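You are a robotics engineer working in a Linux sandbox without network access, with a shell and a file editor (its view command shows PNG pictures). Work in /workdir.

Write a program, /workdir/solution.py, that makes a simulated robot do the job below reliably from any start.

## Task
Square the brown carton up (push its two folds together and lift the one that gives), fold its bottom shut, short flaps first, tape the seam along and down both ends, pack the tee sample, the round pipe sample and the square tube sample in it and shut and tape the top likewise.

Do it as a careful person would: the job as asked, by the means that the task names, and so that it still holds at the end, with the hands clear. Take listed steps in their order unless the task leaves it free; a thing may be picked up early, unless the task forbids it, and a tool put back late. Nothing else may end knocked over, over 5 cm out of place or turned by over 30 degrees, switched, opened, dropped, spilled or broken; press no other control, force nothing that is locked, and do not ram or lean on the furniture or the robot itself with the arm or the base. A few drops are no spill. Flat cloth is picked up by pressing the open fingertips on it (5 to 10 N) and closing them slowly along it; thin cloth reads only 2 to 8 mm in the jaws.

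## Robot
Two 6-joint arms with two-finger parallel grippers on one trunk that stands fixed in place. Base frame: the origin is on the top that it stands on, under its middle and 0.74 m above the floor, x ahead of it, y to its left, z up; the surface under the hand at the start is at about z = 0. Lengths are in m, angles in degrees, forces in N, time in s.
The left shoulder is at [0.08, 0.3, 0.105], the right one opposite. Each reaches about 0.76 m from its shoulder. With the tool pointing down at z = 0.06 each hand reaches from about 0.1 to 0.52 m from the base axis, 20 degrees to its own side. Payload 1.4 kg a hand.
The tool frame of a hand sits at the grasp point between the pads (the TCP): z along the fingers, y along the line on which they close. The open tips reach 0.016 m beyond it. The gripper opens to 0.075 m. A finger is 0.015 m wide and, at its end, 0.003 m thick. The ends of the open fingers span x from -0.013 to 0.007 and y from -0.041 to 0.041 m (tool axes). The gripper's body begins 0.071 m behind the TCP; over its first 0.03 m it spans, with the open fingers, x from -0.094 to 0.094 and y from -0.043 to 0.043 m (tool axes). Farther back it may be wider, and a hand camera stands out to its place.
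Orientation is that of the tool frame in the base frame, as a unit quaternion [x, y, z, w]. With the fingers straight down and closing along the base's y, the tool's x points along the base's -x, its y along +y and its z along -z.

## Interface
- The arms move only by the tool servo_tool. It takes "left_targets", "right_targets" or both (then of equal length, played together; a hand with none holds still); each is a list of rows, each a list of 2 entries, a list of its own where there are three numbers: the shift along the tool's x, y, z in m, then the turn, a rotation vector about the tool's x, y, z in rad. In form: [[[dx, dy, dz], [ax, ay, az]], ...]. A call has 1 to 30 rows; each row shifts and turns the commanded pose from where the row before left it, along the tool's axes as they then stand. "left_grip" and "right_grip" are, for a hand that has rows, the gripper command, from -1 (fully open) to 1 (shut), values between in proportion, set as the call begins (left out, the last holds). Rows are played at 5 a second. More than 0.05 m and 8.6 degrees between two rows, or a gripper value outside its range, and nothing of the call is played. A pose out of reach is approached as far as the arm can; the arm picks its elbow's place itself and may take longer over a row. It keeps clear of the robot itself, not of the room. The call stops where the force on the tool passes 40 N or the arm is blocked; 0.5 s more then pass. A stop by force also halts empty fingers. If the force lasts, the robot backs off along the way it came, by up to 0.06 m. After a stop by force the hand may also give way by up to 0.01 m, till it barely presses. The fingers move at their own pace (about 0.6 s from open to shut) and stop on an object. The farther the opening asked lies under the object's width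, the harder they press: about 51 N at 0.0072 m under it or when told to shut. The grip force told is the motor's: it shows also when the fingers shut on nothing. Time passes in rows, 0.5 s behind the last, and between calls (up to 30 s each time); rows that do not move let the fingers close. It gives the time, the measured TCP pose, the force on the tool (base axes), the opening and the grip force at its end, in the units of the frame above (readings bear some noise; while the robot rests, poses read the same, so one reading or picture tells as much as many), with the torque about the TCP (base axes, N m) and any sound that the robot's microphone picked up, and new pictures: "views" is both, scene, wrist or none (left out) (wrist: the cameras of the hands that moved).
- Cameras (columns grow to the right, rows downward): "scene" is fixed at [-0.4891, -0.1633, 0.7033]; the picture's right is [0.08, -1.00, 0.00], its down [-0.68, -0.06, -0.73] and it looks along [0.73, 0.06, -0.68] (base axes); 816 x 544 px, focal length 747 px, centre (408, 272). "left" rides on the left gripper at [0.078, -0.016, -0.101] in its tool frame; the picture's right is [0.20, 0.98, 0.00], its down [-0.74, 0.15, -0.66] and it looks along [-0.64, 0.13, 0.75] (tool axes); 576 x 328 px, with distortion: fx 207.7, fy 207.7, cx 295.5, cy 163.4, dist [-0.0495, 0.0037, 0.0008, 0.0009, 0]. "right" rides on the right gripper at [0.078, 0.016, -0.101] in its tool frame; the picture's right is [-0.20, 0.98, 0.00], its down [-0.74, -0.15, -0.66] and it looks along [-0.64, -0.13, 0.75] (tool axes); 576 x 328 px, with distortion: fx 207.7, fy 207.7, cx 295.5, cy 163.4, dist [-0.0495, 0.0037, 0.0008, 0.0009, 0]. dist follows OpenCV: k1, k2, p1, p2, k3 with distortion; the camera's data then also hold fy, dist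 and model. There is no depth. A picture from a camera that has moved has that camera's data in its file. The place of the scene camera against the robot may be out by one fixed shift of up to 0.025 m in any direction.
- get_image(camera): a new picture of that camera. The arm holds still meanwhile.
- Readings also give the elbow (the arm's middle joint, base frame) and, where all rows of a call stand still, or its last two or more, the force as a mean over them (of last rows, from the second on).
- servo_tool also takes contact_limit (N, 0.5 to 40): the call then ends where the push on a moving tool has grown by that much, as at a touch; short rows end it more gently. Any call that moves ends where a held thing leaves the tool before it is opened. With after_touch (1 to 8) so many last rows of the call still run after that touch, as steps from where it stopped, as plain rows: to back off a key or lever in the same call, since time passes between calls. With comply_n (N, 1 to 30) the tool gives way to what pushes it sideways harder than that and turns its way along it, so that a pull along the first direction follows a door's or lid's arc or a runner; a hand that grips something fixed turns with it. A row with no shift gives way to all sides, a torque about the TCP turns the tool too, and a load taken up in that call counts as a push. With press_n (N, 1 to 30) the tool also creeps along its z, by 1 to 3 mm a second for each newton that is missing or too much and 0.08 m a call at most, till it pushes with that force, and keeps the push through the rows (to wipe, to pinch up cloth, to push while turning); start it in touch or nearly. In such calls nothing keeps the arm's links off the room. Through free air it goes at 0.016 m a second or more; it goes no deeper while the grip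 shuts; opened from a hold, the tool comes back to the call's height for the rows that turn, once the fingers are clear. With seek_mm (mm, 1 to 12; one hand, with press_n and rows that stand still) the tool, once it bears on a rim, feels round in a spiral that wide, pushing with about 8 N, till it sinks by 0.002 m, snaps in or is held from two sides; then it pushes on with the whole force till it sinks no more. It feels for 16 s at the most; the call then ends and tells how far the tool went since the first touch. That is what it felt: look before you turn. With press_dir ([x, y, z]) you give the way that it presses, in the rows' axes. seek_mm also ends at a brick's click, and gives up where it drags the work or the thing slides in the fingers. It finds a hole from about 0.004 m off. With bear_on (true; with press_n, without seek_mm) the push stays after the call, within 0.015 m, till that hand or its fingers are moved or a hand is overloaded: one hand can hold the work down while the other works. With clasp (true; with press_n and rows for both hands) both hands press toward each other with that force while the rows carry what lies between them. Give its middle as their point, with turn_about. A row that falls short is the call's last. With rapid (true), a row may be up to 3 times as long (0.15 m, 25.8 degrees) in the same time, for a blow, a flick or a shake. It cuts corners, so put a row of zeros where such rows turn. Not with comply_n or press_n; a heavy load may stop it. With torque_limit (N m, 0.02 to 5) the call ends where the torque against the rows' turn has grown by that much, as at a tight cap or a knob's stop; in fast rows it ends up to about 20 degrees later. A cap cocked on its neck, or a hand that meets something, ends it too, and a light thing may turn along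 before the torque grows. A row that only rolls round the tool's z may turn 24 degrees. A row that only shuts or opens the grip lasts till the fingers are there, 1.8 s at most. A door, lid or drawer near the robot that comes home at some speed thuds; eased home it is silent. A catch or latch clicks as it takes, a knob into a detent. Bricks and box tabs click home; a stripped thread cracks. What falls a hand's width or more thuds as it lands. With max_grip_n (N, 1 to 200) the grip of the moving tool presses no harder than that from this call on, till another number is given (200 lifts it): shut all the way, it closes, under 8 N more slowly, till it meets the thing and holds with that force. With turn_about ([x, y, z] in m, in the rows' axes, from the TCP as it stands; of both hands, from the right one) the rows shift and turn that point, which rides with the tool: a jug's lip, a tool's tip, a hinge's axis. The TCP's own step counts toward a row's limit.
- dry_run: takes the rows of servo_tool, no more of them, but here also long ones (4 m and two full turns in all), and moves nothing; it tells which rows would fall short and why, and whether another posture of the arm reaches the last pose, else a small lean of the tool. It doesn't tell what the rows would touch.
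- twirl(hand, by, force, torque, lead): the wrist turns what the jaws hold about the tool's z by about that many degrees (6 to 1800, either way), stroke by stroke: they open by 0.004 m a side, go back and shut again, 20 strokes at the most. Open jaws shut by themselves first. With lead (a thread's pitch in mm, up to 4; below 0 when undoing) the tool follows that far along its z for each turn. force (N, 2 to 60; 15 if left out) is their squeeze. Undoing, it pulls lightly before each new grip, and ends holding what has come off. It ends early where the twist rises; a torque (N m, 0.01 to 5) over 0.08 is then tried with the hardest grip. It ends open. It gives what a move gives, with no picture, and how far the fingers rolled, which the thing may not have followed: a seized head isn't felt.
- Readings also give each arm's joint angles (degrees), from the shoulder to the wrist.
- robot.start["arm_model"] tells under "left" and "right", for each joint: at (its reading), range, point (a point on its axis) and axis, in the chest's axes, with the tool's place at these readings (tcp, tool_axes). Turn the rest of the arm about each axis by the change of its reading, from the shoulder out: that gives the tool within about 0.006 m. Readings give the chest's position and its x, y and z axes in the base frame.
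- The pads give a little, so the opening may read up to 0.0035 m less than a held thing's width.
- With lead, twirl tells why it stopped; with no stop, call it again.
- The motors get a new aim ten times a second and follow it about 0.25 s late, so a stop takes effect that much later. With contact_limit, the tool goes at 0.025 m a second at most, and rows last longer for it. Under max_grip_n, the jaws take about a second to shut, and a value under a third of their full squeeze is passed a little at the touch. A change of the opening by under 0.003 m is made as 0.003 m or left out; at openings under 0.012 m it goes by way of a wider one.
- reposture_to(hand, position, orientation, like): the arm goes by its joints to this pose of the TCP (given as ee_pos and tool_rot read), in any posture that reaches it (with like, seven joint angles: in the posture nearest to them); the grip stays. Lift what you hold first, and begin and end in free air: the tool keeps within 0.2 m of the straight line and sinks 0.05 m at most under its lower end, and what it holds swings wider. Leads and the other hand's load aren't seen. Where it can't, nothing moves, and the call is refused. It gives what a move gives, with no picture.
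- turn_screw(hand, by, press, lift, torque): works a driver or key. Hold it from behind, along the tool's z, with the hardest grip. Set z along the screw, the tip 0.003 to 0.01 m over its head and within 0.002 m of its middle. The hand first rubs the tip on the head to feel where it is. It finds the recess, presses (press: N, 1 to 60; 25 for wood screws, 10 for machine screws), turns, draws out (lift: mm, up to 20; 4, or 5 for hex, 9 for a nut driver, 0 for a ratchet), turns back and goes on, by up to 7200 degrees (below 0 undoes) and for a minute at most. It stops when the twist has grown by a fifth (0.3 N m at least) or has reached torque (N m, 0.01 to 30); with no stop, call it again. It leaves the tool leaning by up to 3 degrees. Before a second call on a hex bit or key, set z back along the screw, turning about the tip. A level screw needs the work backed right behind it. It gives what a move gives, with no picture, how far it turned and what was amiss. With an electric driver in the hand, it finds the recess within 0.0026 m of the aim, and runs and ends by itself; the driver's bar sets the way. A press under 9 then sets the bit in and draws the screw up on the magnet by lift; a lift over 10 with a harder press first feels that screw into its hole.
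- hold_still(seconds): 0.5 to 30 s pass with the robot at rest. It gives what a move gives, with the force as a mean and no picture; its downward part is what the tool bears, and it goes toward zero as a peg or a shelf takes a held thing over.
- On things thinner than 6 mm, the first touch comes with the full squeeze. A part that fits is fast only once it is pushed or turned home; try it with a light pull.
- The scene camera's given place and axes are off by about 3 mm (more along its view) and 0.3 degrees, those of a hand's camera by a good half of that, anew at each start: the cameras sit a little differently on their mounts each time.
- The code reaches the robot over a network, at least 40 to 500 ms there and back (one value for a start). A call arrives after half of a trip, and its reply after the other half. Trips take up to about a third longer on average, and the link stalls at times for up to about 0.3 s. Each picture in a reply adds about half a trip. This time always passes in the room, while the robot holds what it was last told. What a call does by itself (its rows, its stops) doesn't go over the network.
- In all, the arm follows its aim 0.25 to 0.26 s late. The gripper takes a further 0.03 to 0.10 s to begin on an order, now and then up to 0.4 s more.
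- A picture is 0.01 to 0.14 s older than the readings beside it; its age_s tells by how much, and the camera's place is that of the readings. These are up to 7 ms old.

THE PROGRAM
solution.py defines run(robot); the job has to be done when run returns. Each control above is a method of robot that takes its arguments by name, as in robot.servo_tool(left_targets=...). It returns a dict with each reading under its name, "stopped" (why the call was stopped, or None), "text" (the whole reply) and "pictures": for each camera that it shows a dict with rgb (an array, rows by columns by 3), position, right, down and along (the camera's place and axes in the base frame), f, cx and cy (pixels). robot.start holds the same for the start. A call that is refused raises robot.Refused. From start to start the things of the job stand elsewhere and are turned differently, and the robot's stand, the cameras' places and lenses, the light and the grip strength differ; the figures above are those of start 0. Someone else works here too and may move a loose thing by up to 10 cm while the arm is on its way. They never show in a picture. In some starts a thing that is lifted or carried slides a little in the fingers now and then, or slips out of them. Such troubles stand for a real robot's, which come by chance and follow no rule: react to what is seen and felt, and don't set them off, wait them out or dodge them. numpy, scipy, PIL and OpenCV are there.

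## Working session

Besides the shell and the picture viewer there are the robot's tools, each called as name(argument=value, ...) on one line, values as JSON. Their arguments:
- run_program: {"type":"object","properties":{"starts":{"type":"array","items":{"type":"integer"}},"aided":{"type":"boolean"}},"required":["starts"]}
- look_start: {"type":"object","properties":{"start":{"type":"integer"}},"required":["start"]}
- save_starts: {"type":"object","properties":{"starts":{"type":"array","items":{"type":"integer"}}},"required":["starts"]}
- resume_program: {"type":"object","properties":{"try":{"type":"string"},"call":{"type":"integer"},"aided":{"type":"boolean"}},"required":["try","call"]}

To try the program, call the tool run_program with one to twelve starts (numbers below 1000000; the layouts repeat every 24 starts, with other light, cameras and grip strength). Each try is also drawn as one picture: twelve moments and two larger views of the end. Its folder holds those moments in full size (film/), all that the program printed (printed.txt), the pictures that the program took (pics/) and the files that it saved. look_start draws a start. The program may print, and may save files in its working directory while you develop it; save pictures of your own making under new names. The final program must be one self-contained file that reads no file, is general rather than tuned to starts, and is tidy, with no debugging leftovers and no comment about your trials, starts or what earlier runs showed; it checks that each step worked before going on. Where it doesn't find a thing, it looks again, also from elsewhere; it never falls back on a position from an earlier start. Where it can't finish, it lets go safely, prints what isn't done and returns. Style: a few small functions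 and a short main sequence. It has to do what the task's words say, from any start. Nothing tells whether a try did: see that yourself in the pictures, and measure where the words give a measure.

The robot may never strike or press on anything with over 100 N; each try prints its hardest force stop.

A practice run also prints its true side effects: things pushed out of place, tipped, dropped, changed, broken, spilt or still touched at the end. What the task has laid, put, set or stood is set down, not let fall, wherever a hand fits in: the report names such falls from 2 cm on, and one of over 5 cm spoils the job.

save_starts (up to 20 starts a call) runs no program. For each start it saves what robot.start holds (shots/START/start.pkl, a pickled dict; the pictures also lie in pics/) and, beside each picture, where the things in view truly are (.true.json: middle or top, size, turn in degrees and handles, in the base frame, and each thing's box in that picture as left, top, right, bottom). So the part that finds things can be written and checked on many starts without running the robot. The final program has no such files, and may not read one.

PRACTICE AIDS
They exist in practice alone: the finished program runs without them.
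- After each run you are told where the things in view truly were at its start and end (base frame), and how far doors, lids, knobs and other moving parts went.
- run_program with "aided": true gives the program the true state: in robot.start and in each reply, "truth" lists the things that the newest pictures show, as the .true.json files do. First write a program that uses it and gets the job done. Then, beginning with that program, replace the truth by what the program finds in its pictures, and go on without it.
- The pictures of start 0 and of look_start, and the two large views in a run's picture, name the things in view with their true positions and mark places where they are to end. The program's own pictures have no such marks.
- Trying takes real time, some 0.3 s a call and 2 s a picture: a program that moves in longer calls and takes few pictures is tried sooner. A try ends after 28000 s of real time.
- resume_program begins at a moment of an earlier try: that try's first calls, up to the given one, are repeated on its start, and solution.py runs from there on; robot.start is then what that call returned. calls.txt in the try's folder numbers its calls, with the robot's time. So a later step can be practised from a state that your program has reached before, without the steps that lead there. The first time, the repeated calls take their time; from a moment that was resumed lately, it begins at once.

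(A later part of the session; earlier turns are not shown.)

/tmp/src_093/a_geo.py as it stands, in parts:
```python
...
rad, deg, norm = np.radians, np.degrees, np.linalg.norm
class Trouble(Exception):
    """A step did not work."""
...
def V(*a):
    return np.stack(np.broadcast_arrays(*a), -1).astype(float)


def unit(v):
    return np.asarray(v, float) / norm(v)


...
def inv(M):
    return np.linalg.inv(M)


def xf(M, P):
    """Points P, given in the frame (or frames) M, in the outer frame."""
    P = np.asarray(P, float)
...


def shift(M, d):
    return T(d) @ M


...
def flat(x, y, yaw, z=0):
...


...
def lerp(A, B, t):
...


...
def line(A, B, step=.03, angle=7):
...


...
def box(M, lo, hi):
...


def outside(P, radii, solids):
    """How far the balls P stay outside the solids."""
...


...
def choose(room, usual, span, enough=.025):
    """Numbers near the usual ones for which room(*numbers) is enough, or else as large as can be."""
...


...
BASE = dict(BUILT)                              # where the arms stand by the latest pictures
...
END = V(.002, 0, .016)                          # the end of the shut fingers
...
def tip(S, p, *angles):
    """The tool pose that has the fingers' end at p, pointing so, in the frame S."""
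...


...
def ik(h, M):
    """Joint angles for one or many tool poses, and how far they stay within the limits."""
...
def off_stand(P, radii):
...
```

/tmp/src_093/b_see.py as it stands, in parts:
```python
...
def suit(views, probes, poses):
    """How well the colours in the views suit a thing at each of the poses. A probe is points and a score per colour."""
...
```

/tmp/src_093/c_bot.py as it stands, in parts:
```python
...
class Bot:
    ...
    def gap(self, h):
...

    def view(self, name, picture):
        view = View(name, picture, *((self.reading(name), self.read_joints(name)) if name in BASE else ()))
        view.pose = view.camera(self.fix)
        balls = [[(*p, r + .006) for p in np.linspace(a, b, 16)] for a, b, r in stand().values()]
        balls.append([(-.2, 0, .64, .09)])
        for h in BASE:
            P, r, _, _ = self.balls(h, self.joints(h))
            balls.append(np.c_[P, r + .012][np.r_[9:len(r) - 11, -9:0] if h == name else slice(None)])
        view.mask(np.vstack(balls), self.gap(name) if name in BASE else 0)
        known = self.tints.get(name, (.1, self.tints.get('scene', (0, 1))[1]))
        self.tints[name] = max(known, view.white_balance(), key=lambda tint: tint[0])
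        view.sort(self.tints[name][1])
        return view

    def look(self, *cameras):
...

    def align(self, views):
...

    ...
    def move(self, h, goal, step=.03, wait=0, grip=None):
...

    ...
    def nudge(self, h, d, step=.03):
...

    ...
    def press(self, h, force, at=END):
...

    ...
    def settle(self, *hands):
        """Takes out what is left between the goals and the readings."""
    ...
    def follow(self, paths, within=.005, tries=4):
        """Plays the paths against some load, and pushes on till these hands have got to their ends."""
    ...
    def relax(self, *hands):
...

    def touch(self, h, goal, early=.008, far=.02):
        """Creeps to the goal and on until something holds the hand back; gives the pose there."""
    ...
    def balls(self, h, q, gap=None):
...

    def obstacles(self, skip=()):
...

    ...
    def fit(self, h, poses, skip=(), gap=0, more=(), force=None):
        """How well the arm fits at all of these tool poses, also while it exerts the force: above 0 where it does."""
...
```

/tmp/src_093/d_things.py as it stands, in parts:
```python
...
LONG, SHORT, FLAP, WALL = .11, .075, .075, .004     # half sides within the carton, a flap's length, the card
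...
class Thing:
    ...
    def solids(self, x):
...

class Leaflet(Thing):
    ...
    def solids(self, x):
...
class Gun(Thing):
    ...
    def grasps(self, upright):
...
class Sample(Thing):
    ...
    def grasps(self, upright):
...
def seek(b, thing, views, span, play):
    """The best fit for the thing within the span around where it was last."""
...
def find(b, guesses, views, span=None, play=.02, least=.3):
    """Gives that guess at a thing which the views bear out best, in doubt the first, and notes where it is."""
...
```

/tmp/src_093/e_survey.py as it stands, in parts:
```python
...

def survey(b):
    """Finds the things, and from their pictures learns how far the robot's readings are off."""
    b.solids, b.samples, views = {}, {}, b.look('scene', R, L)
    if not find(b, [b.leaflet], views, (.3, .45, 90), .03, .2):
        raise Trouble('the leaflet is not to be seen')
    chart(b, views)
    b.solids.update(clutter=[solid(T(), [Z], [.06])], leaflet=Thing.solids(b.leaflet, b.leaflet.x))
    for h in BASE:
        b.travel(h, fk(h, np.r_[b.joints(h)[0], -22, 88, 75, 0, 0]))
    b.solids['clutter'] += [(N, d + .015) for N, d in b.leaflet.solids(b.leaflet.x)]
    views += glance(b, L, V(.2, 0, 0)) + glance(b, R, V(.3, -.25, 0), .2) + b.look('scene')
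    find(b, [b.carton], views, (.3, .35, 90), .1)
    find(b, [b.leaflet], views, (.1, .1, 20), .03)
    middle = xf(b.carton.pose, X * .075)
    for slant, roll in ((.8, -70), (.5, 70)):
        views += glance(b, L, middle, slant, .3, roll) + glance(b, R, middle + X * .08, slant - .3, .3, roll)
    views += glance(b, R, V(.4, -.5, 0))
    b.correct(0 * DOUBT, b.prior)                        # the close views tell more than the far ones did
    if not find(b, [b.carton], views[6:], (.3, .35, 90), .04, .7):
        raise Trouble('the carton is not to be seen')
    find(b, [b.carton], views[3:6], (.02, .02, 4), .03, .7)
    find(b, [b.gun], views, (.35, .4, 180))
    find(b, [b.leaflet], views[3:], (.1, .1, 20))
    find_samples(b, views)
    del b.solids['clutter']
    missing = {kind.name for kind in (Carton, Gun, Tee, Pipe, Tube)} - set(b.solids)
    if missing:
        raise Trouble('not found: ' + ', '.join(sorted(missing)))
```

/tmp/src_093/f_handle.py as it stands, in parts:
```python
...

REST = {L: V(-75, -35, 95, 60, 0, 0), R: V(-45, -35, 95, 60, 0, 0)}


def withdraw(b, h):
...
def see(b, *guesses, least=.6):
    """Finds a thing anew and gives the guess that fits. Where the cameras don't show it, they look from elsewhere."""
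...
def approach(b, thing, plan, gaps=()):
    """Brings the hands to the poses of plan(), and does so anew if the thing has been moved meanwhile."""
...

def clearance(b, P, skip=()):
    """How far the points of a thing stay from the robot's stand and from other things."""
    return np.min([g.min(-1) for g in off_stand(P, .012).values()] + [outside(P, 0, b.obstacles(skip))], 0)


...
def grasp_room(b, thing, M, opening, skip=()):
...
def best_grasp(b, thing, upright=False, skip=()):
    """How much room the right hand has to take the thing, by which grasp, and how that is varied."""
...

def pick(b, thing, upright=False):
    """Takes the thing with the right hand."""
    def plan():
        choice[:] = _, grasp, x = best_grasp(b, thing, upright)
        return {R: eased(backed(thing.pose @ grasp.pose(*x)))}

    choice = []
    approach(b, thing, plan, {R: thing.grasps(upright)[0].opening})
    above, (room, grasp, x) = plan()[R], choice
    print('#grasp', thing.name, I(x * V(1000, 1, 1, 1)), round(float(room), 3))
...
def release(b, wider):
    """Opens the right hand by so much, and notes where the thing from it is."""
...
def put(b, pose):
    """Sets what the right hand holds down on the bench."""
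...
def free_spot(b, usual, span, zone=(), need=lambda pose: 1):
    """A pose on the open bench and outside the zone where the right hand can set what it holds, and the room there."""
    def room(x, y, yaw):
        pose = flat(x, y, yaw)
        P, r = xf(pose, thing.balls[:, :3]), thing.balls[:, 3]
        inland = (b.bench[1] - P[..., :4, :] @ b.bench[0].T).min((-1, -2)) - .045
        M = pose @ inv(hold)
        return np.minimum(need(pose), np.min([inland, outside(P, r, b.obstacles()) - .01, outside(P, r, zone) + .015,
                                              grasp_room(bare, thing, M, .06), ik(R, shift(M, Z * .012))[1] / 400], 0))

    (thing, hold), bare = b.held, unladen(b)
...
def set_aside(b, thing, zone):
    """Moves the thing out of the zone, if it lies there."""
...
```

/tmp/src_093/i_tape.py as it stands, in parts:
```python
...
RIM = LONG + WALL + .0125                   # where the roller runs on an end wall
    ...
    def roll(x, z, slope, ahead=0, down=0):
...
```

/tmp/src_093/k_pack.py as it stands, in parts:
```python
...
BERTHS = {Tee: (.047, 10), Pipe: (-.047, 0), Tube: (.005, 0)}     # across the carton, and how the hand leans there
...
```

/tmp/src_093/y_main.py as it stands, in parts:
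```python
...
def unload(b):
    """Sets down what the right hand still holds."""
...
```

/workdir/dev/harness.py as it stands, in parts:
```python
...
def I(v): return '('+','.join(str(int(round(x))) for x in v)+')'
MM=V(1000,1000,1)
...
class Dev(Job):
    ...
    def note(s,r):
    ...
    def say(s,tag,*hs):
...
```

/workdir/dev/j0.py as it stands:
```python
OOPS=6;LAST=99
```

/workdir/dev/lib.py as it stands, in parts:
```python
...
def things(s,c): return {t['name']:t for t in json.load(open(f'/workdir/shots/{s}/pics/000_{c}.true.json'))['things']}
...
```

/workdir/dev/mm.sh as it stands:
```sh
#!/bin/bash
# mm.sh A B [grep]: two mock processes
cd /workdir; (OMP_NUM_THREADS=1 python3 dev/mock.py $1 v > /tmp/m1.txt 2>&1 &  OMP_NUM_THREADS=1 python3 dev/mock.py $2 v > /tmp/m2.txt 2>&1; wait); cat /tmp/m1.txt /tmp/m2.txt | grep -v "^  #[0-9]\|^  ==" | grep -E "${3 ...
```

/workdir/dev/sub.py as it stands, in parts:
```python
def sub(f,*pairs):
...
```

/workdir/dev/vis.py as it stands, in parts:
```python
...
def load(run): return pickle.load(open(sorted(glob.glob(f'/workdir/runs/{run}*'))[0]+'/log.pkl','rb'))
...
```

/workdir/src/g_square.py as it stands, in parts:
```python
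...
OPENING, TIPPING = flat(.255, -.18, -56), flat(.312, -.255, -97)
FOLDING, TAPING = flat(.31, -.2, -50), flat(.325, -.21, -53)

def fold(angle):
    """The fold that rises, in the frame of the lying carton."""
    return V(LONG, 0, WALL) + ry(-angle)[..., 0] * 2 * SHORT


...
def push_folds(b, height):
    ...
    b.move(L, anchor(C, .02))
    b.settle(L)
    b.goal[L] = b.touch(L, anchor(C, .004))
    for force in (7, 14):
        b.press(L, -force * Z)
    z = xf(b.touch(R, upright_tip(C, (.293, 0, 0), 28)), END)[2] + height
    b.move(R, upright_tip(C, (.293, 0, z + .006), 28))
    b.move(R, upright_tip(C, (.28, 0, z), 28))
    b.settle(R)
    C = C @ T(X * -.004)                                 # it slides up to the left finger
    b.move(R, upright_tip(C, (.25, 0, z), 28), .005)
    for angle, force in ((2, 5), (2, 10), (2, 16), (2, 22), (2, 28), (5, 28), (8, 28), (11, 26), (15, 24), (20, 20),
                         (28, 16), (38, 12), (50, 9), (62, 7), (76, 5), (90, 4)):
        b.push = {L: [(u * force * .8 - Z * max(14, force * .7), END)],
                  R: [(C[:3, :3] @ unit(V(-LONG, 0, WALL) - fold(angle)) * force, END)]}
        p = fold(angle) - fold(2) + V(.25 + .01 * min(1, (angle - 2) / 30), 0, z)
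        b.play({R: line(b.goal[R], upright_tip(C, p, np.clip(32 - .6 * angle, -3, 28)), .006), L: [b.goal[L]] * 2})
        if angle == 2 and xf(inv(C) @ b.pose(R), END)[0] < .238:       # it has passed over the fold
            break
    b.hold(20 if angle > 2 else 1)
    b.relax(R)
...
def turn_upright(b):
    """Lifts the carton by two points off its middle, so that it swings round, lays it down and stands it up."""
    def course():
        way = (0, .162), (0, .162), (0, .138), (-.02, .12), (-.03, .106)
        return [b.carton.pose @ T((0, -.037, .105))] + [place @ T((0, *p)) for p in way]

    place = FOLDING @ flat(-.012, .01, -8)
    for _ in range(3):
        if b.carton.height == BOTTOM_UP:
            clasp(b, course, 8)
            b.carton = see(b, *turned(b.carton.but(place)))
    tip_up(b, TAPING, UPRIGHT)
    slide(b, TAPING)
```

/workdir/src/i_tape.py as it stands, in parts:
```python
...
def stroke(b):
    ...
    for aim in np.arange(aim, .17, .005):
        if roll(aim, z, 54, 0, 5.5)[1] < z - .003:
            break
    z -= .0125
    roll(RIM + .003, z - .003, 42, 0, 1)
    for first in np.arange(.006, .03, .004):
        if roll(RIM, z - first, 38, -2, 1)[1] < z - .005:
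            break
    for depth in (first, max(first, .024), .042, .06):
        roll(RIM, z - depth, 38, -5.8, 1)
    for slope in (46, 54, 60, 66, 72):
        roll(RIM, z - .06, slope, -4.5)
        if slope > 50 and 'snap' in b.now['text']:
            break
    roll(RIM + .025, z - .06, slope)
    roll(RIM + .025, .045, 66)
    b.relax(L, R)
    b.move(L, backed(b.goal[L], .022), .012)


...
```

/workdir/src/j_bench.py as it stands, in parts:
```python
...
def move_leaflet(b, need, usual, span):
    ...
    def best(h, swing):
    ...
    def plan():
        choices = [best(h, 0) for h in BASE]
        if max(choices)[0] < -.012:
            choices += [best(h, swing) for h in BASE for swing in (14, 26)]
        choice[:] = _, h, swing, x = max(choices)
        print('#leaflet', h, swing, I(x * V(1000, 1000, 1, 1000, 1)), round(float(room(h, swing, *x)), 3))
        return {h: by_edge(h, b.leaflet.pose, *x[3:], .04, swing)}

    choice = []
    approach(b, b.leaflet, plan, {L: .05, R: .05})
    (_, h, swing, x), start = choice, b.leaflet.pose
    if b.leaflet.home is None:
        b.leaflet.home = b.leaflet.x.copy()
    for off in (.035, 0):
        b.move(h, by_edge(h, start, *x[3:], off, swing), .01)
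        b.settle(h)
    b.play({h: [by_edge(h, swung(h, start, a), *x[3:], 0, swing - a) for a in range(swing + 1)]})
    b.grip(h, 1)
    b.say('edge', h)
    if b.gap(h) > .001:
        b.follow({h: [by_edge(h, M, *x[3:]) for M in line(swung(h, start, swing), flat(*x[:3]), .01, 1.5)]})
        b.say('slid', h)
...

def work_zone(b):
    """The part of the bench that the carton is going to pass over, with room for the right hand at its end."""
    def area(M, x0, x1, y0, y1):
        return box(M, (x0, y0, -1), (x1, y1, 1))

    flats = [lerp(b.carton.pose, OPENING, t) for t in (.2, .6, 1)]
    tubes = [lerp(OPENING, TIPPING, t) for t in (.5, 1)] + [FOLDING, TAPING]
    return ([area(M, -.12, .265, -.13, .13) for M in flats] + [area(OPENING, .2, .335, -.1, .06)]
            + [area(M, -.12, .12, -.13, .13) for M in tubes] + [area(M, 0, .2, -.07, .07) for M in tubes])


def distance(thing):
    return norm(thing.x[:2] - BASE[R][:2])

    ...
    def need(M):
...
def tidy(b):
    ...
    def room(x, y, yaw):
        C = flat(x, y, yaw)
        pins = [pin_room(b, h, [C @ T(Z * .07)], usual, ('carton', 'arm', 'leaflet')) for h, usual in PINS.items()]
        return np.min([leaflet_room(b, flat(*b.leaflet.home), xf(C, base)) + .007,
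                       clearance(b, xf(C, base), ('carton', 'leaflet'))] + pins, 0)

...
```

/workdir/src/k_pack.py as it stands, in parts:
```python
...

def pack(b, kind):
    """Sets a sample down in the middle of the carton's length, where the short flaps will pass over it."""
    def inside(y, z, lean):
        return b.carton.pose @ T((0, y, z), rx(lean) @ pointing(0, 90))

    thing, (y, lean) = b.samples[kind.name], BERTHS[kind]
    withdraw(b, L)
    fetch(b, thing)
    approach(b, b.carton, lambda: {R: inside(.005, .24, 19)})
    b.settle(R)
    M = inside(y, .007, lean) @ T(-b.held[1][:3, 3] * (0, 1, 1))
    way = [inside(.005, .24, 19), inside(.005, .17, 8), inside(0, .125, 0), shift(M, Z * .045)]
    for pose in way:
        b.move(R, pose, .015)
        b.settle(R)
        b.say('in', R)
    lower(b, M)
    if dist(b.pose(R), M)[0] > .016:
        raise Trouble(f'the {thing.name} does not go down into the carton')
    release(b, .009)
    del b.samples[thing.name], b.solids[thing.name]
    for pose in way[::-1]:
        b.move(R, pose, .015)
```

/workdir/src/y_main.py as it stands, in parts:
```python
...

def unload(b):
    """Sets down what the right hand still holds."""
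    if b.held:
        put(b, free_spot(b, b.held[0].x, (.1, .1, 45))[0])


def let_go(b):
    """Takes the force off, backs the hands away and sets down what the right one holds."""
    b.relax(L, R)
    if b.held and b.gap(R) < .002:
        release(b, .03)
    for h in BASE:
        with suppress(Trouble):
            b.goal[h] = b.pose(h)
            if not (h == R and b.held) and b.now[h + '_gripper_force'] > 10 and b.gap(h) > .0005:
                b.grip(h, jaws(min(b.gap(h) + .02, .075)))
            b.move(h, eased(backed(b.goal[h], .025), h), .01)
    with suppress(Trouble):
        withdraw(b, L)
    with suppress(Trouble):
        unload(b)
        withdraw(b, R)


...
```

```bash
cd /workdir && sed -n 135,176p src/a_geo.py; cat dev/lib.py | head -40; grep -n "slip\|TROUBLE" runs/093_start43/printed.txt runs/093_start44/printed.txt runs/093_start26/printed.txt | cut -c1-220; cat dev/mock.py | head -120
```

```text
def outside(P, radii, solids):
    """How far the balls P stay outside the solids."""
    gaps = [((P @ N.T - d).max(-1) - radii).min(-1) for N, d in solids]
    return np.min(gaps + [np.ones(P.shape[:-2])], 0)


def grid(*axes):
    return np.array(np.meshgrid(*axes), float).reshape(len(axes), -1).T


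def optimise(score, middle, span, step, count):
    """The numbers within the span around the middle for which score(*numbers) is highest."""
    rng = np.random.default_rng(0)
    tries = middle + np.vstack([0 * span, rng.uniform(-1, 1, (count, len(span))) * span])
    for size in (.8, .55, .35, .2, .1, 0):
        best = tries[np.argsort(-score(*tries.T))[:30]]
        tries = np.vstack([best, np.repeat(best, 12, 0) + rng.normal(size=(12 * len(best), len(span))) * step * size])
        tries = np.clip(tries, middle - span, middle + span)
    return tries[0]


def choose(room, usual, span, enough=.025):
    """Numbers near the usual ones for which room(*numbers) is enough, or else as large as can be."""
    usual, span = V(*usual), V(*span)
    return optimise(lambda *x: np.minimum(room(*x), enough) - .008 * norm((V(*x) - usual) / span, axis=-1),
                    usual, span, span / 3, 800)


# ---------------------------------------------------------------- the arms

L, R = 'left', 'right'
OTHER = {L: R, R: L}
BUILT = {L: V(.06, .3, .105), R: V(.06, -.3, .105)}
BASE = dict(BUILT)                              # where the arms stand by the latest pictures
LO = {L: V(-173, -88, 2, -88, -88, -118), R: V(-148, -88, 2, -88, -88, -118)}
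HI = {L: V(148, 118, 175, 88, 88, 118), R: V(173, 118, 175, 88, 88, 118)}
UPPER, FORE, BEND, LINK = .264, np.hypot(.245, .06), deg(np.arctan2(.06, .245)), .074
FLANGE, REACH = ry(90), V(.044, 0, .1663)
STIFF = V(80, 80, 80, 10, 10, 10)               # N m per rad
BIAS = V(3, 3, 3, 12, 12, 6)                    # the most by which a joint's aim is corrected
END = V(.002, 0, .016)                          # the end of the shut fingers
import sys,json,os,glob,pickle,time
for f in sorted(glob.glob('/workdir/src/[a-y]_*.py')): exec(open(f).read())
np.set_printoptions(precision=4,suppress=True,linewidth=200)
def I(v): return '('+','.join(str(int(round(x))) for x in v)+')'
def start(s): return pickle.load(open(f'/workdir/shots/{s}/start.pkl','rb'))
def things(s,c): return {t['name']:t for t in json.load(open(f'/workdir/shots/{s}/pics/000_{c}.true.json'))['things']}
def truth(s): return {**things(s,'scene'),**things(s,'left'),**things(s,'right')}
def loadpic(path):
    p={k:(np.array(v) if isinstance(v,list) else v) for k,v in json.load(open(path[:-4]+'.json')).items()}
    p['rgb']=cv2.imread(path)[:,:,::-1].copy();return p
def tile(ims,n,path='/workdir/viz/a.png',scale=1):
    h=max(i.shape[0] for i in ims);w=max(i.shape[1] for i in ims)
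    ims=[cv2.copyMakeBorder(i,0,h-i.shape[0],0,w-i.shape[1],0) for i in ims]
    while len(ims)%n: ims.append(ims[0]*0)
    o=np.vstack([np.hstack(ims[i:i+n]) for i in range(0,len(ims),n)])
    if scale!=1:o=cv2.resize(o,None,fx=scale,fy=scale,interpolation=cv2.INTER_AREA if scale<1 else cv2.INTER_CUBIC)
    cv2.imwrite(path,o)
LAY=[s for s in range(24) if s!=21]
def campose(p): return T(p['position'],Rotation.from_matrix(np.stack([p['right'],p['down'],p['along']],1)).as_matrix())
def proj(pic,K,P):
    P=xf(inv(K),P);x=P[...,0]/P[...,2];y=P[...,1]/P[...,2]
    if 'dist' in pic:
        k1,k2,p1,p2,k3=pic['dist'];r=x*x+y*y;f=1+k1*r+k2*r*r+k3*r**3
        x,y=x*f+2*p1*x*y+p2*(r+2*x*x),y*f+p1*(r+2*y*y)+2*p2*x*y
    return np.stack([pic['f']*x+pic['cx'],pic.get('fy',pic['f'])*y+pic['cy']],-1)
runs/093_start43/printed.txt:119:TROUBLE #596 stopped in row 9 (right hand): the held thing left the tool; the commanded pose is now the measured one ['tape:2049', 'approach:1258', 'bring:1221', 'travel:800', 'set_out:82
runs/093_start43/printed.txt:128:TROUBLE #617 no room to take the tape gun ['tape:2047']
runs/093_start43/printed.txt:136:TROUBLE #631 no room to take the tape gun ['tape:2047']
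runs/093_start43/printed.txt:144:TROUBLE #645 no room to take the tape gun ['tape:2047']
runs/093_start44/printed.txt:197:TROUBLE #768 the tape does not cover the seam []
runs/093_start44/printed.txt:268:TROUBLE #925 the tape does not cover the seam []
runs/093_start44/printed.txt:498:TROUBLE #1679 the tape does not cover the seam []
runs/093_start44/printed.txt:563:TROUBLE #1816 stopped in row 6 (right hand): the held thing left the tool; the commanded pose is now the measured one ['tape:2061', 'put:1363', 'bring:1221', 'travel:800', 'set_out:820', 
runs/093_start44/printed.txt:576:TROUBLE #1847 the right hand cannot reach there ['tape:2047', 'pick:1315', 'approach:1258', 'bring:1226', 'travel:800']
runs/093_start44/printed.txt:588:TROUBLE #1871 the right hand cannot reach there ['tape:2047', 'pick:1315', 'approach:1258', 'bring:1226', 'travel:800']
runs/093_start26/printed.txt:136:TROUBLE #644 the tape gun is not to be seen ['tape:2047', 'pick:1315', 'approach:1261']
runs/093_start26/printed.txt:158:TROUBLE #682 the tape gun is not to be seen ['tape:2047', 'pick:1315', 'approach:1261']
runs/093_start26/printed.txt:177:TROUBLE #717 the tape gun is not to be seen ['tape:2047', 'pick:1315', 'approach:1261']
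runs/093_start26/printed.txt:196:TROUBLE #751 the tape gun is not to be seen ['tape:2047', 'pick:1315', 'approach:1261']
# kinematic stand-in: catches crashes, reach and self-collision before a real run.  mock.py START[,START..] [v]
import sys,io,contextlib,os,json;os.chdir('/tmp')
G={'__name__':'sol','MOCK':1};exec(open('/workdir/solution.py').read(),G);globals().update({k:v for k,v in G.items() if k!='__name__'})
LAYOUT=pickle.load(open('/workdir/dev/layouts.pkl','rb'))
class Mock:
    class Refused(Exception): pass
    def __init__(s,k):
        s.start=pickle.load(open(f'/workdir/shots/{k%24}/start.pkl','rb'));s.pics=s.start['pictures']
        s.cmd={h:T(s.start[h+'_ee_pos'],Rotation.from_quat(s.start[h+'_tool_rot']).as_matrix()) for h in BASE}
        if 'STATES' in G:
            st=[pickle.loads(zlib.decompress(base64.b64decode(x))) for x in G['STATES']];st=min(st,key=lambda a:norm(a['leaflet'][2]['x'][:2]-LAYOUT[k%24]['leaflet'][:2]));s.cmd=st['sent'];s.start=dict(st['r'],pictures=s.pics)
        s.r=dict(s.start,text='',stopped=None)
    def servo_tool(s,views=None,**a):
        s.r=r=dict(s.r)
        for h in BASE:
            for d,w in a.get(h+'_targets',[]): s.cmd[h]=s.cmd[h]@T(d,rot(w))
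            M=s.cmd[h];r[h+'_ee_pos']=M[:3,3];r[h+'_tool_rot']=Rotation.from_matrix(M[:3,:3]).as_quat()
            if h+'_grip' in a: r[h+'_finger_gap']=.0375*(1-a[h+'_grip'])
        r['time']+=.5+.2*max(len(a.get(h+'_targets',[])) for h in BASE);return r
    def get_image(s,camera): return {'pictures':s.pics}
_leads=Bot.leads
def leads(s,h,path):
    q,a=_leads(s,h,path);c=s.own_room(h,q+a).min()
    if c<-.012: print(f'! guard #{s.n}',h,round(c,3))
    return q,a*0
Mock.dry_run=lambda s,**a:{'text':''}
Bot.leads=leads;Bot.look=lambda s,*c:[];Bot.view=lambda s,*c:None;Dev.view=Bot.view;Dev.snap=lambda s:dict.fromkeys(('n','seen','r','goal','fix','push'))
def touch(s,h,goal,*a,**k): s.move(h,goal);return goal
Bot.touch=touch
def find(b,ts,views,*a,**k):
    t=ts[0]
    if not hasattr(t,'share'): t.x[:3]=LAYOUT[K%24][t.name]
    t.share=1;b.solids[t.name]=t.solids(t.x);return t
G['find']=find
if os.path.exists('/workdir/dev/mock_more.py'): exec(open('/workdir/dev/mock_more.py').read())
for K in eval(sys.argv[1]+','):
    o=io.StringIO();t0=time.time()
    with contextlib.redirect_stdout(o): G['run'](Mock(K))
    print('START',K,f'{time.time()-t0:.0f}s')
    for l in o.getvalue().split('\n'):
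        if l.strip() and (l[0] not in '#=' or len(sys.argv)>2): print(' ',l[:200])
```

```bash
cd /workdir && grep -h "#grasp tape" runs/093*/printed.txt runs/092*/printed.txt | awk '{print $NF}' | sort -n | uniq -c | tr '\n' ';'; echo; cat dev/sub.py; cat > /tmp/e1.py <<'EOF'
exec(open('dev/sub.py').read())
sub('src/e_survey.py',
'''def survey(b):
    """Finds the things, and from their pictures learns how far the robot's readings are off."""
    b.solids, b.samples, views = {}, {}, b.look('scene', R, L)
    if not find(b, [b.leaflet], views, (.3, .45, 90), .03, .2):
        raise Trouble('the leaflet is not to be seen')
''','''def find_leaflet(b, views):
    """Searches the bench part by part, and takes the fit that its outline and its colours bear out best."""
    guesses = [Leaflet(x, y, -60) for x in (.33, .57) for y in (-.35, -.2, -.05, .1, .25)]
    fits = [seek(b, guess, views, (.15, .09, 90), .03)[:2] for guess in guesses]
    b.align(views)
    b.leaflet.x = max(fits, key=lambda fit: fit[0] + .08 * suit(views, Leaflet.probes, flat(*fit[1])[None])[0])[1]
    if not find(b, [b.leaflet], views, (.02, .02, 4), .03, .2):
        raise Trouble('the leaflet is not to be seen')


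def survey(b):
    """Finds the things, and from their pictures learns how far the robot's readings are off."""
    b.solids, b.samples, views = {}, {}, b.look('scene', R, L)
    find_leaflet(b, views)
''')
sub('src/i_tape.py',
'''    for depth in (first, max(first, .024), .042, .06):
        roll(RIM, z - depth, 38, -5.8, 1)
''','''    push, quiet = 5.8, 0
    for depth in (first, max(first, .024), .042, .06, .06, .06):     # the tape is heard as long as the roller lays it
        roll(RIM, z - depth, 38, -push, 1)
        quiet = 0 if b.heard('rip') else quiet + 1
        push = min(push + 1.3 * (quiet > 0), 10.5)
        if depth == .06 and quiet < 2:
            break
''',"""slope > 50 and 'snap' in b.now['text']""","""slope > 50 and b.heard('snap')""")
sub('src/c_bot.py','''    def view(self, name, picture):''','''    def heard(self, sound):
        return sound in (self.now.get('heard') or '')

    def view(self, name, picture):''')
sub('src/f_handle.py',
'''def clearance(b, P, skip=()):
    """How far the points of a thing stay from the robot's stand and from other things."""
    return np.min([g.min(-1) for g in off_stand(P, .012).values()] + [outside(P, 0, b.obstacles(skip))], 0)
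''','''def clearance(b, P, radii, skip=()):
    """How far the balls that fill a thing stay from the robot's stand and from other things."""
    return np.min([g.min(-1) - .012 for g in off_stand(P, radii).values()] + [outside(P, radii, b.obstacles(skip))], 0)


def standing_room(b, thing, pose):
    """How much room a small thing has at this pose, also from the edge of the bench."""
    P = xf(pose, thing.balls[:, :3])
    inland = (b.bench[1] - P[..., :4, :] @ b.bench[0].T).min((-1, -2)) - .045
    return np.minimum(inland, clearance(b, P, thing.balls[:, 3], [thing.name]) - .01)
''',
'''        pose = flat(x, y, yaw)
        P, r = xf(pose, thing.balls[:, :3]), thing.balls[:, 3]
        inland = (b.bench[1] - P[..., :4, :] @ b.bench[0].T).min((-1, -2)) - .045
        M = pose @ inv(hold)
        return np.minimum(need(pose), np.min([inland, outside(P, r, b.obstacles()) - .01, outside(P, r, zone) + .015,
                                              grasp_room(bare, thing, M, .06), ik(R, shift(M, Z * .012))[1] / 400], 0))
''','''        pose = flat(x, y, yaw)
        M = pose @ inv(hold)
        gaps = [standing_room(b, thing, pose), outside(xf(pose, thing.balls[:, :3]), thing.balls[:, 3], zone) + .015,
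                grasp_room(bare, thing, M, .06), ik(R, shift(M, Z * .012))[1] / 400]
        return np.minimum(need(pose), np.min(gaps, 0))
''',
'''    b.settle(R)
    b.move(R, shift(M, Z * .008), .006)
''','''    b.settle(R)
    if norm((b.pose(R) - b.goal[R])[:2, 3]) > .02:
        raise Trouble(f'the {b.held[0].name} has met something')
    b.move(R, shift(M, Z * .008), .006)
''',
'''def pick(b, thing, upright=False):
''','''def haul(b, gun):
    """Draws the gun under the open fingertips to where the right hand can take it, if there is such a way."""
    def hand(pose, head, pitch, z=0):
        return tip(pose, HUB + Z * z, head, pitch)

    def room(x, y, yaw, *angles):
        way = [flat(*(a + (z - a) * t for a, z in zip(gun.x, (x, y, yaw)))) for t in (0, .5, 1)]
        hands = [hand(pose, *angles, z) for pose in way for z in (0, .03)]
        return np.min([b.fit(R, hands, (gun.name, 'arm'), .05), standing_room(b, gun, way[2]) + .01,
                       standing_room(b, gun, way[1]) + .025, grasp_room(b, gun, way[2] @ M, .06) - .004], 0)

    def plan():
        outward = gun.x[:2] - BASE[R][:2]
        usual = *(gun.x[:2] - unit(outward) * .1), gun.x[2], deg(np.arctan2(*outward[::-1])) - gun.x[2], 72
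        x[:] = choose(room, usual, (.2, .2, 30, 45, 22), .012)
        print('#haul', I(gun.x * MM), I(x * (1000, 1000, 1, 1, 1)), round(float(room(*x)), 3))
        return {R: hand(gun.pose, *x[3:], .03)}

    x, M = np.zeros(5), gun.grasps(False)[0].pose(0, 0, 80, 0)
    plan()
    if room(*x) > -.006:
        approach(b, gun, plan, {R: .05})
        gun.home = gun.x.copy() if gun.home is None else gun.home
        start, goal = gun.pose, flat(*x[:3])
        b.goal[R] = b.touch(R, hand(start, *x[3:]))
        b.press(R, -9 * Z)
        path = [pose @ inv(start) @ b.goal[R] for pose in line(start, goal, .01, 2)]
        b.push[R] = [(unit((path[-1] - b.goal[R])[:3, 3]) * 4 - 9 * Z, END)]
        b.follow({R: path}, .012, 2)
        b.say('hauled', R)
        b.relax(R)
        b.nudge(R, Z * .04)
        gun.x = x[:3]
        see(b, gun)


def pick(b, thing, upright=False):
''',
'''    choice = []
    approach(b, thing, plan, {R: thing.grasps(upright)[0].opening})
''','''    choice = []
    for _ in range(2):
        if thing is b.gun and best_grasp(b, thing)[0] < -.005:
            haul(b, thing)
    approach(b, thing, plan, {R: thing.grasps(upright)[0].opening})
''',
'''REST = {L: V(-75, -35, 95, 60, 0, 0), R: V(-45, -35, 95, 60, 0, 0)}
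''','''REST = {L: V(-75, -35, 95, 60, 0, 0), R: V(-45, -35, 95, 60, 0, 0)}
HUB = V(.038, .01, .055)        # the top of the gun's roll
''')
sub('src/j_bench.py',"clearance(b, xf(C, base), ('carton', 'leaflet'))","clearance(b, xf(C, base), 0, ('carton', 'leaflet'))",
'''def work_zone(b):
    """The part of the bench that the carton is going to pass over, with room for the right hand at its end."""
    def area(M, x0, x1, y0, y1):
        return box(M, (x0, y0, -1), (x1, y1, 1))

    flats = [lerp(b.carton.pose, OPENING, t) for t in (.2, .6, 1)]
    tubes = [lerp(OPENING, TIPPING, t) for t in (.5, 1)] + [FOLDING, TAPING]
    return ([area(M, -.12, .265, -.13, .13) for M in flats] + [area(OPENING, .2, .335, -.1, .06)]
            + [area(M, -.12, .12, -.13, .13) for M in tubes] + [area(M, 0, .2, -.07, .07) for M in tubes])
''','''def work_zone(b):
    """The part of the bench that the carton is going to pass over, with room for the right hand at its end."""
    flats = [area(lerp(b.carton.pose, OPENING, t), -.12, .265, -.13, .13) for t in (.2, .6, 1)]
    return flats + [area(OPENING, .2, .335, -.1, .06)] + turning_zone()
''')
sub('src/g_square.py','''def fold(angle):''','''def area(M, x0, x1, y0, y1):
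    return box(M, (x0, y0, -1), (x1, y1, 1))


def turning_zone():
    """The part of the bench on which the open carton is turned about, with room for the right hand at its end."""
    poses = [lerp(OPENING, TIPPING, .5), TIPPING, FOLDING, TAPING]
    return [area(M, *sides) for M in poses for sides in ((-.12, .12, -.13, .13), (0, .2, -.07, .07))]


def fold(angle):''',
'''    place = FOLDING @ flat(-.012, .01, -8)
''','''    place = FOLDING @ flat(-.012, .01, -8)
    set_aside(b, b.gun, turning_zone())
''')
sub('src/k_pack.py','''def pack(b, kind):
    """Sets a sample down''','''def put_in(b, thing):
    """Sets a sample down''','''    thing, (y, lean) = b.samples[kind.name], BERTHS[kind]
''','''    y, lean = BERTHS[type(thing)]
''','''    del b.samples[thing.name], b.solids[thing.name]
    for pose in way[::-1]:
        b.move(R, pose, .015)''','''    for pose in way[::-1]:
        b.move(R, pose, .015)


def pack(b, kind):
    thing = b.samples[kind.name]
    if (abs(xf(inv(b.carton.pose), thing.pose[:3, 3])[:2]) > (LONG, SHORT)).any():
        put_in(b, thing)
    del b.samples[thing.name], b.solids[thing.name]''')
sub('src/y_main.py','''    if b.held and b.gap(R) < .002:
        release(b, .03)
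''','''    lost = b.held[0] if b.held and b.gap(R) < .002 else None
    if lost:
        release(b, .03)
''','''        unload(b)
        withdraw(b, R)


def review''','''        if lost:
            see(b, lost, least=.5)
        unload(b)
        withdraw(b, R)


def review''','''"""Takes the force off, backs the hands away and sets down what the right one holds."""''','''"""Takes the force off, backs the hands away, and sets down what the right one holds or looks where it fell."""''')
EOF
python3 /tmp/e1.py; cat > /tmp/fl.py <<'EOF'
def first_leaflet(b,views):
    find_leaflet(b,views);return True
EOF
(OMP_NUM_THREADS=1 timeout 550 python3 dev/firstq.py 0 6 /tmp/fl.py > /tmp/f0.txt 2>&1 & OMP_NUM_THREADS=1 timeout 550 python3 dev/firstq.py 1 6 /tmp/fl.py > /tmp/f1.txt 2>&1; wait); cat /tmp/f0.txt /tmp/f1.txt
```

```text
      2 -0.024;      1 -0.015;      3 0.004;      8 0.006;      2 0.007;      1 0.008;      3 0.01;      3 0.011;     58 0.012;
def sub(f,*pairs):
    f='/workdir/'+f;s=open(f).read()
    for a,b in zip(pairs[::2],pairs[1::2]):
        assert a in s,(f,a[:60]);s=s.replace(a,b)
    open(f,'w').write(s)
154 no truth
17 0.41 0.46 0.47 0.50 0.50 0.54 0.55 0.57 0.60 0.61 0.62 0.63 0.65 0.67 0.68 0.70 0.76
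130 no truth
16 0.48 0.49 0.50 0.51 0.51 0.53 0.54 0.58 0.60 0.61 0.64 0.68 0.68 0.68 0.72 0.73
```

```bash
cd /workdir && ./mk.sh dev/j0.py && dev/mm.sh 7,10 2,14 "START|TROUBLE|ENOUGH|Not done|Error|File|packed|! reach|haul|nip"; cat runs/093_start43/calls.txt | sed -n 590,622p | cut -c1-100; grep -n "^==" runs/093_start4[34]/printed.txt runs/093_start3[138]/printed.txt | cut -c1-150
```

```text
START 7 154s: #nip (64,-36) 0.02; #nip (64,-36) 0.02; #nip (64,-36) 0.02; #nip (64,-36) 0.02; The carton is packed and taped.;
START 10 183s: #nip (64,-36) 0.02; #nip (64,-36) 0.02; #nip (64,-36) 0.02; #nip (64,-36) 0.02; TROUBLE #745 no free way for the left hand ['tidy:2372', 'move_leaflet:2195', 'approach:1271', 'bring:1239', 'travel:803', 'set_out:818']; The carton is packed and taped.;
START 2 186s: #nip (64,-36) 0.02; #nip (64,-36) 0.02; #nip (64,-36) 0.02; #nip (64,-36) 0.02; The carton is packed and taped.;
START 14 179s: #nip (64,-36) 0.02; #nip (64,-36) 0.02; #nip (64,-36) 0.02; #nip (64,-36) 0.02; The carton is packed and taped.;
590 1058.0 s servo_tool
591 1059.1 s servo_tool
592 1061.1 s servo_tool
593 1063.0 s servo_tool
594 1068.4 s servo_tool
595 1069.4 s reposture_to
596 1070.5 s reposture_to
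597 1072.1 s servo_tool
598 1073.8 s servo_tool
599 1075.7 s servo_tool
600 1079.1 s servo_tool
601 1082.9 s servo_tool
602 1083.2 s get_image
603 1083.7 s get_image
604 1084.2 s get_image
605 1085.8 s get_image
606 1086.3 s get_image
607 1086.8 s get_image
608 1098.5 s servo_tool
609 1103.2 s servo_tool
610 1103.5 s get_image
611 1104.0 s get_image
612 1104.6 s get_image
613 1107.1 s servo_tool
614 1111.6 s servo_tool
615 1111.9 s get_image
616 1112.4 s get_image
617 1112.9 s get_image
618 1115.8 s servo_tool
619 1117.6 s servo_tool
620 1119.2 s servo_tool
621 1124.2 s servo_tool
622 1124.5 s get_image
runs/093_start43/printed.txt:15:== s0 @38 t98 W2.0 C(151,-213,6)(-46,0,0)
runs/093_start43/printed.txt:23:== leaflet @63 t137 W2.0 C(152,-213,6)(-46,0,0)
runs/093_start43/printed.txt:36:== s1 @122 t236 W2.0 C(151,-213,6)(-46,0,0)
runs/093_start43/printed.txt:44:== s2 @249 t430 W92.7 T4/0/0/-1 C(238,-154,79)(-60,0,0)
runs/093_start43/printed.txt:59:== s3 @299 t530 W85.7 T4/?/1/? C(309,-189,127)(-49,0,-90)
runs/093_start43/printed.txt:108:== s4 @561 t1015 W87.4 B96/95/53/53 T4/0/1/0 C(312,-197,127)(-50,0,-90)
runs/093_start43/printed.txt:146:== end @649 t1187 W87.4 B96/95/53/53 T4/0/1/? C(326,-206,127)(-52,0,-90)
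runs/093_start44/printed.txt:25:== s0 @67 t168 W2.0 C(164,-189,6)(-43,0,0)
runs/093_start44/printed.txt:39:== leaflet @87 t200 W2.0 C(164,-189,6)(-43,0,0)
runs/093_start44/printed.txt:69:== s1 @203 t414 W2.0 C(164,-189,6)(-43,0,0)
runs/093_start44/printed.txt:77:== s2 @329 t597 W92.7 T4/-0/?/-1 C(235,-159,79)(-59,0,0)
runs/093_start44/printed.txt:92:== s3 @377 t687 W89.6 B0/-0/0/1 T4/-0/?/-1 C(296,-190,127)(-51,0,-90)
runs/093_start44/printed.txt:133:== s4 @612 t1083 W87.6 B96/95/53/54 T4/?/1/0 C(310,-204,127)(-47,0,-90)
runs/093_start44/printed.txt:148:== held @671 t1181 W87.4 B96/95/90/90 T4/?/1/? C(322,-209,126)(-53,0,-90)
runs/093_start44/printed.txt:165:== aside @699 t1215 W87.4 B96/95/90/90 T4/?/1/? C(323,-209,126)(-52,0,-90)
runs/093_start44/printed.txt:190:== put @757 t1297 W87.5 B96/95/90/90 T5/?/1/? C(323,-209,127)(-53,0,-90)
runs/093_start44/printed.txt:217:== held @825 t1395 W87.5 B96/95/90/90 T5/?/1/? C(323,-209,126)(-52,0,-90)
runs/093_start44/printed.txt:235:== aside @853 t1432 W87.5 B96/95/90/90 T5/?/0/? C(323,-209,126)(-53,0,-90)
runs/093_start44/printed.txt:261:== put @914 t1518 W87.5 B96/95/90/90 T5/?/0/? C(323,-209,127)(-53,0,-90)
runs/093_start44/printed.txt:288:== held @987 t1624 W87.5 B96/95/90/90 T5/?/0/? C(324,-208,126)(-53,0,-90)
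runs/093_start44/printed.txt:305:== aside @1012 t1657 W87.5 B96/95/90/90 T5/?/0/? C(324,-208,126)(-53,0,-90)
runs/093_start44/printed.txt:332:== put @1076 t1742 W87.5 B96/95/90/90 T5/?/0/? C(324,-208,127)(-52,0,-90)
runs/093_start44/printed.txt:339:== s5 @1087 t1756 W87.5 B96/95/90/90 T5/-0/0/? C(324,-208,127)(-52,0,-90)
runs/093_start44/printed.txt:356:== s6 @1128 t1818 W87.5 B93/92/90/90 T5/-0/0/1 C(325,-208,52)(-54,0,90)
runs/093_start44/printed.txt:367:== s7 @1177 t1889 W87.5 B90/90/90/90 T5/-0/-1/1 C(327,-208,53)(-53,0,90)
runs/093_start44/printed.txt:378:== s8 @1230 t1958 W87.5 B90/90/90/90 T4/-0/-1/1 C(327,-208,53)(-53,0,90)
runs/093_start44/printed.txt:402:== s9 @1340 t2108 W87.5 B90/90/90/90 T4/-0/-1/1 C(327,-208,52)(-53,0,90)
runs/093_start44/printed.txt:440:== s10 @1547 t2453 W87.5 T92/96/53/53 C(327,-209,52)(-53,0,90)
runs/093_start44/printed.txt:449:== held @1587 t2518 W87.5 T92/96/90/90 C(327,-209,52)(-53,0,90)
runs/093_start44/printed.txt:466:== aside @1615 t2552 W87.6 T93/96/90/90 C(327,-209,52)(-53,0,90)
runs/093_start44/printed.txt:491:== put @1665 t2634 W87.6 T93/96/90/90 C(327,-209,52)(-53,0,90)
runs/093_start44/printed.txt:518:== held @1742 t2749 W87.6 T93/96/90/90 C(327,-209,52)(-53,0,90)
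runs/093_start44/printed.txt:536:== aside @1770 t2784 W87.6 T93/96/90/90 C(328,-209,52)(-53,0,90)
runs/093_start44/printed.txt:590:== end @1875 t2946 W87.6 T93/96/90/90 C(328,-209,52)(-53,0,90)
runs/093_start31/printed.txt:12:== s0 @32 t69 W2.0 C(156,-198,6)(-45,0,0)
runs/093_start31/printed.txt:13:== leaflet @32 t69 W2.0 C(156,-198,6)(-45,0,0)
runs/093_start31/printed.txt:26:== s1 @75 t157 W2.0 C(156,-198,6)(-45,0,0)
runs/093_start31/printed.txt:34:== s2 @197 t338 W92.7 T5/-0/?/-1 C(234,-159,79)(-59,0,0)
runs/093_start31/printed.txt:49:== s3 @243 t428 W87.4 B0/-0/0/1 T5/-0/?/-1 C(298,-188,127)(-50,0,-90)
runs/093_start31/printed.txt:96:== s4 @498 t862 W87.4 B94/95/53/54 T5/?/1/1 C(318,-205,127)(-47,0,-90)
runs/093_start31/printed.txt:111:== held @556 t963 W87.4 B94/95/90/90 T5/?/1/? C(325,-209,126)(-53,0,-90)
runs/093_start31/printed.txt:129:== aside @585 t1000 W87.4 B94/95/90/90 T5/?/1/? C(325,-209,126)(-53,0,-90)
runs/093_start31/printed.txt:156:== put @648 t1087 W87.5 B94/95/90/90 T5/?/1/? C(328,-213,127)(-52,0,-90)
runs/093_start31/printed.txt:163:== s5 @659 t1103 W87.5 B94/95/90/90 T5/-0/1/? C(328,-213,127)(-52,0,-90)
runs/093_start31/printed.txt:302:== end @1010 t1613 W87.5 B?/?/90/89 T5/-0/1/1 C(339,-167,78)(-59,0,180)
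runs/093_start33/printed.txt:16:== s0 @44 t115 W2.0 C(163,-227,6)(-67,0,0)
runs/093_start33/printed.txt:52:== leaflet @117 t197 W2.0 C(164,-227,6)(-67,0,0)
runs/093_start33/printed.txt:67:== s1 @188 t303 W2.0 C(163,-227,6)(-67,0,0)
runs/093_start33/printed.txt:74:== s2 @311 t487 W92.7 T4/-0/?/-1 C(237,-161,79)(-63,0,0)
runs/093_start33/printed.txt:88:== s3 @357 t577 W88.2 T4/?/1/-1 C(292,-182,127)(-50,0,-90)
runs/093_start33/printed.txt:135:== s4 @604 t1002 W87.4 B94/95/53/53 T4/?/0/1 C(321,-202,127)(-46,0,-90)
runs/093_start33/printed.txt:150:== held @661 t1102 W87.4 B94/95/90/90 T4/?/0/? C(325,-208,126)(-54,0,-90)
runs/093_start33/printed.txt:169:== aside @691 t1139 W87.5 B94/95/90/90 T4/?/0/? C(325,-208,126)(-54,0,-90)
runs/093_start33/printed.txt:194:== put @748 t1223 W87.5 B94/95/90/90 T4/?/0/? C(332,-216,127)(-51,0,-90)
runs/093_start33/printed.txt:201:== s5 @759 t1237 W87.5 B94/95/90/90 T?/-0/0/1 C(332,-216,127)(-51,0,-90)
runs/093_start33/printed.txt:340:== end @1106 t1749 W87.6 B?/?/90/89 T4/-0/0/1 C(335,-168,78)(-58,0,180)
runs/093_start38/printed.txt:12:== s0 @32 t64 W2.0 C(157,-227,6)(-43,0,0)
runs/093_start38/printed.txt:18:== leaflet @54 t98 W90.0 C(91,-161,69)(-60,-25,-3)
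runs/093_start38/printed.txt:57:== s1 @215 t358 W2.0 C(157,-226,7)(-44,0,0)
runs/093_start38/printed.txt:70:== s2 @362 t575 W92.7 T5/0/1/-1 C(247,-159,79)(-62,0,0)
runs/093_start38/printed.txt:84:== s3 @410 t659 W88.4 T5/?/1/-0 C(298,-186,127)(-50,0,-90)
runs/093_start38/printed.txt:131:== s4 @664 t1053 W87.4 B93/96/53/53 T5/?/-0/1 C(317,-201,127)(-48,0,-90)
runs/093_start38/printed.txt:146:== held @720 t1140 W87.4 B93/?/90/90 T5/?/0/1 C(324,-206,126)(-53,0,-90)
runs/093_start38/printed.txt:164:== aside @748 t1172 W87.4 B93/?/90/90 T5/?/-0/1 C(324,-206,126)(-53,0,-90)
runs/093_start38/printed.txt:190:== put @803 t1248 W87.4 B93/?/90/90 T5/?/-0/1 C(330,-213,126)(-51,0,-90)
runs/093_start38/printed.txt:197:== s5 @814 t1261 W87.4 B93/96/90/90 T?/0/-0/1 C(330,-212,127)(-51,0,-90)
runs/093_start38/printed.txt:336:== end @1168 t1721 W87.5 B?/?/90/89 T5/0/0/1 C(338,-164,78)(-58,0,180)
```

```bash
cd /workdir && cat > dev/haulq.py <<'EOF'
exec(open('/workdir/dev/lib.py').read())
exec(open('/workdir/dev/harness.py').read())
class Rob:
    Refused=KeyError
    def __init__(s,st): s.start=st
class Stop(Exception): pass
def approach(b,t,plan,g): raise Stop()
for run_,pos in (('093_start43',[(.495,-.579,55),(.6,-.35,0),(.62,-.4,180),(.35,-.3,0),(.45,-.5,0),(.3,-.5,-20),(.55,-.5,-90),(.2,-.6,0)]),('093_start44',[(.619,-.554,109),(.66,-.4,150),(.5,-.1,0),(.15,-.48,90)])):
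    st=pickle.load(open(f'/workdir/runs/{run_}/log.pkl','rb'))['marks']['end']
    for x in pos:
        b=Dev(Rob(dict(st['r'],pictures={})),copy(st));b.gun.x=V(*x);note(b,b.gun);t0=time.time()
        print(I(b.gun.x*MM),'grasp',round(float(best_grasp(b,b.gun)[0]),3),'stand',round(float(standing_room(b,b.gun,b.gun.pose)),3),end=' ')
        with suppress(Stop): haul(b,b.gun)
EOF
python3 dev/haulq.py 2>&1 | tail -20
```

```text
(495,-579,55) grasp -0.024 stand 0.007 #haul (495,-579,55) (432,-557,55,-86,70) 0.013
(600,-350,0) grasp -0.079 stand -0.034 #haul (600,-350,0) (300,-462,26,-1,56) 0.007
(620,-400,180) grasp -0.114 stand -0.056 #haul (620,-400,180) (334,-446,176,-189,60) 0.006
(350,-300,0) grasp -0.069 stand -0.068 #haul (350,-300,0) (249,-474,7,-5,83) -0.02
(450,-500,0) grasp -0.004 stand -0.034 #haul (450,-500,0) (224,-444,17,-31,68) 0.014
(300,-500,-20) grasp -0.007 stand -0.057 #haul (300,-500,-20) (124,-484,-17,-32,75) 0.007
(550,-500,-90) grasp 0.006 stand 0.01 #haul (550,-500,-90) (448,-482,-94,69,63) 0.012
(200,-600,0) grasp 0.01 stand -0.033 #haul (200,-600,0) (111,-444,-2,-76,77) 0.012
(619,-554,109) grasp -0.209 stand -0.011 #haul (619,-554,109) (470,-484,111,-123,58) 0.018
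(660,-400,150) grasp -0.193 stand 0.002 #haul (660,-400,150) (376,-474,146,-159,61) 0.012
(500,-100,0) grasp -0.007 stand -0.092 #haul (500,-100,0) (210,-81,-7,37,61) -0.016
(150,-480,90) grasp 0.012 stand -0.044 #haul (150,-480,90) (213,-439,100,-173,78) 0.012
```

```bash
cd /workdir && cat > dev/j8.py <<'EOF'
OOPS=2;LAST=99
_choose=choose
def choose(room,usual,span,enough=.025):
    if len(usual)==5 and span[2]==30:
        usual=list(usual);span=list(span);usual[4]=59;span[4]=5
        if FAR_: usual[0]=.5;usual[1]=-.53;span[0]=span[1]=.04
    return _choose(room,usual,span,enough)
def job(b):
    global FAR_
    survey(b)
    for FAR_ in (1,0):
        haul(b,b.gun);print('gun now',I(b.gun.x*MM),[I(V(*t['centre'])*1000) for n,t in b._seen.items() if 'gun' in n])
    pick(b,b.gun);put(b,free_spot(b,b.gun.home,(.02,.02,12))[0]);withdraw(b,R)
EOF
./mk.sh dev/j8.py
```

```text
(no output)
```

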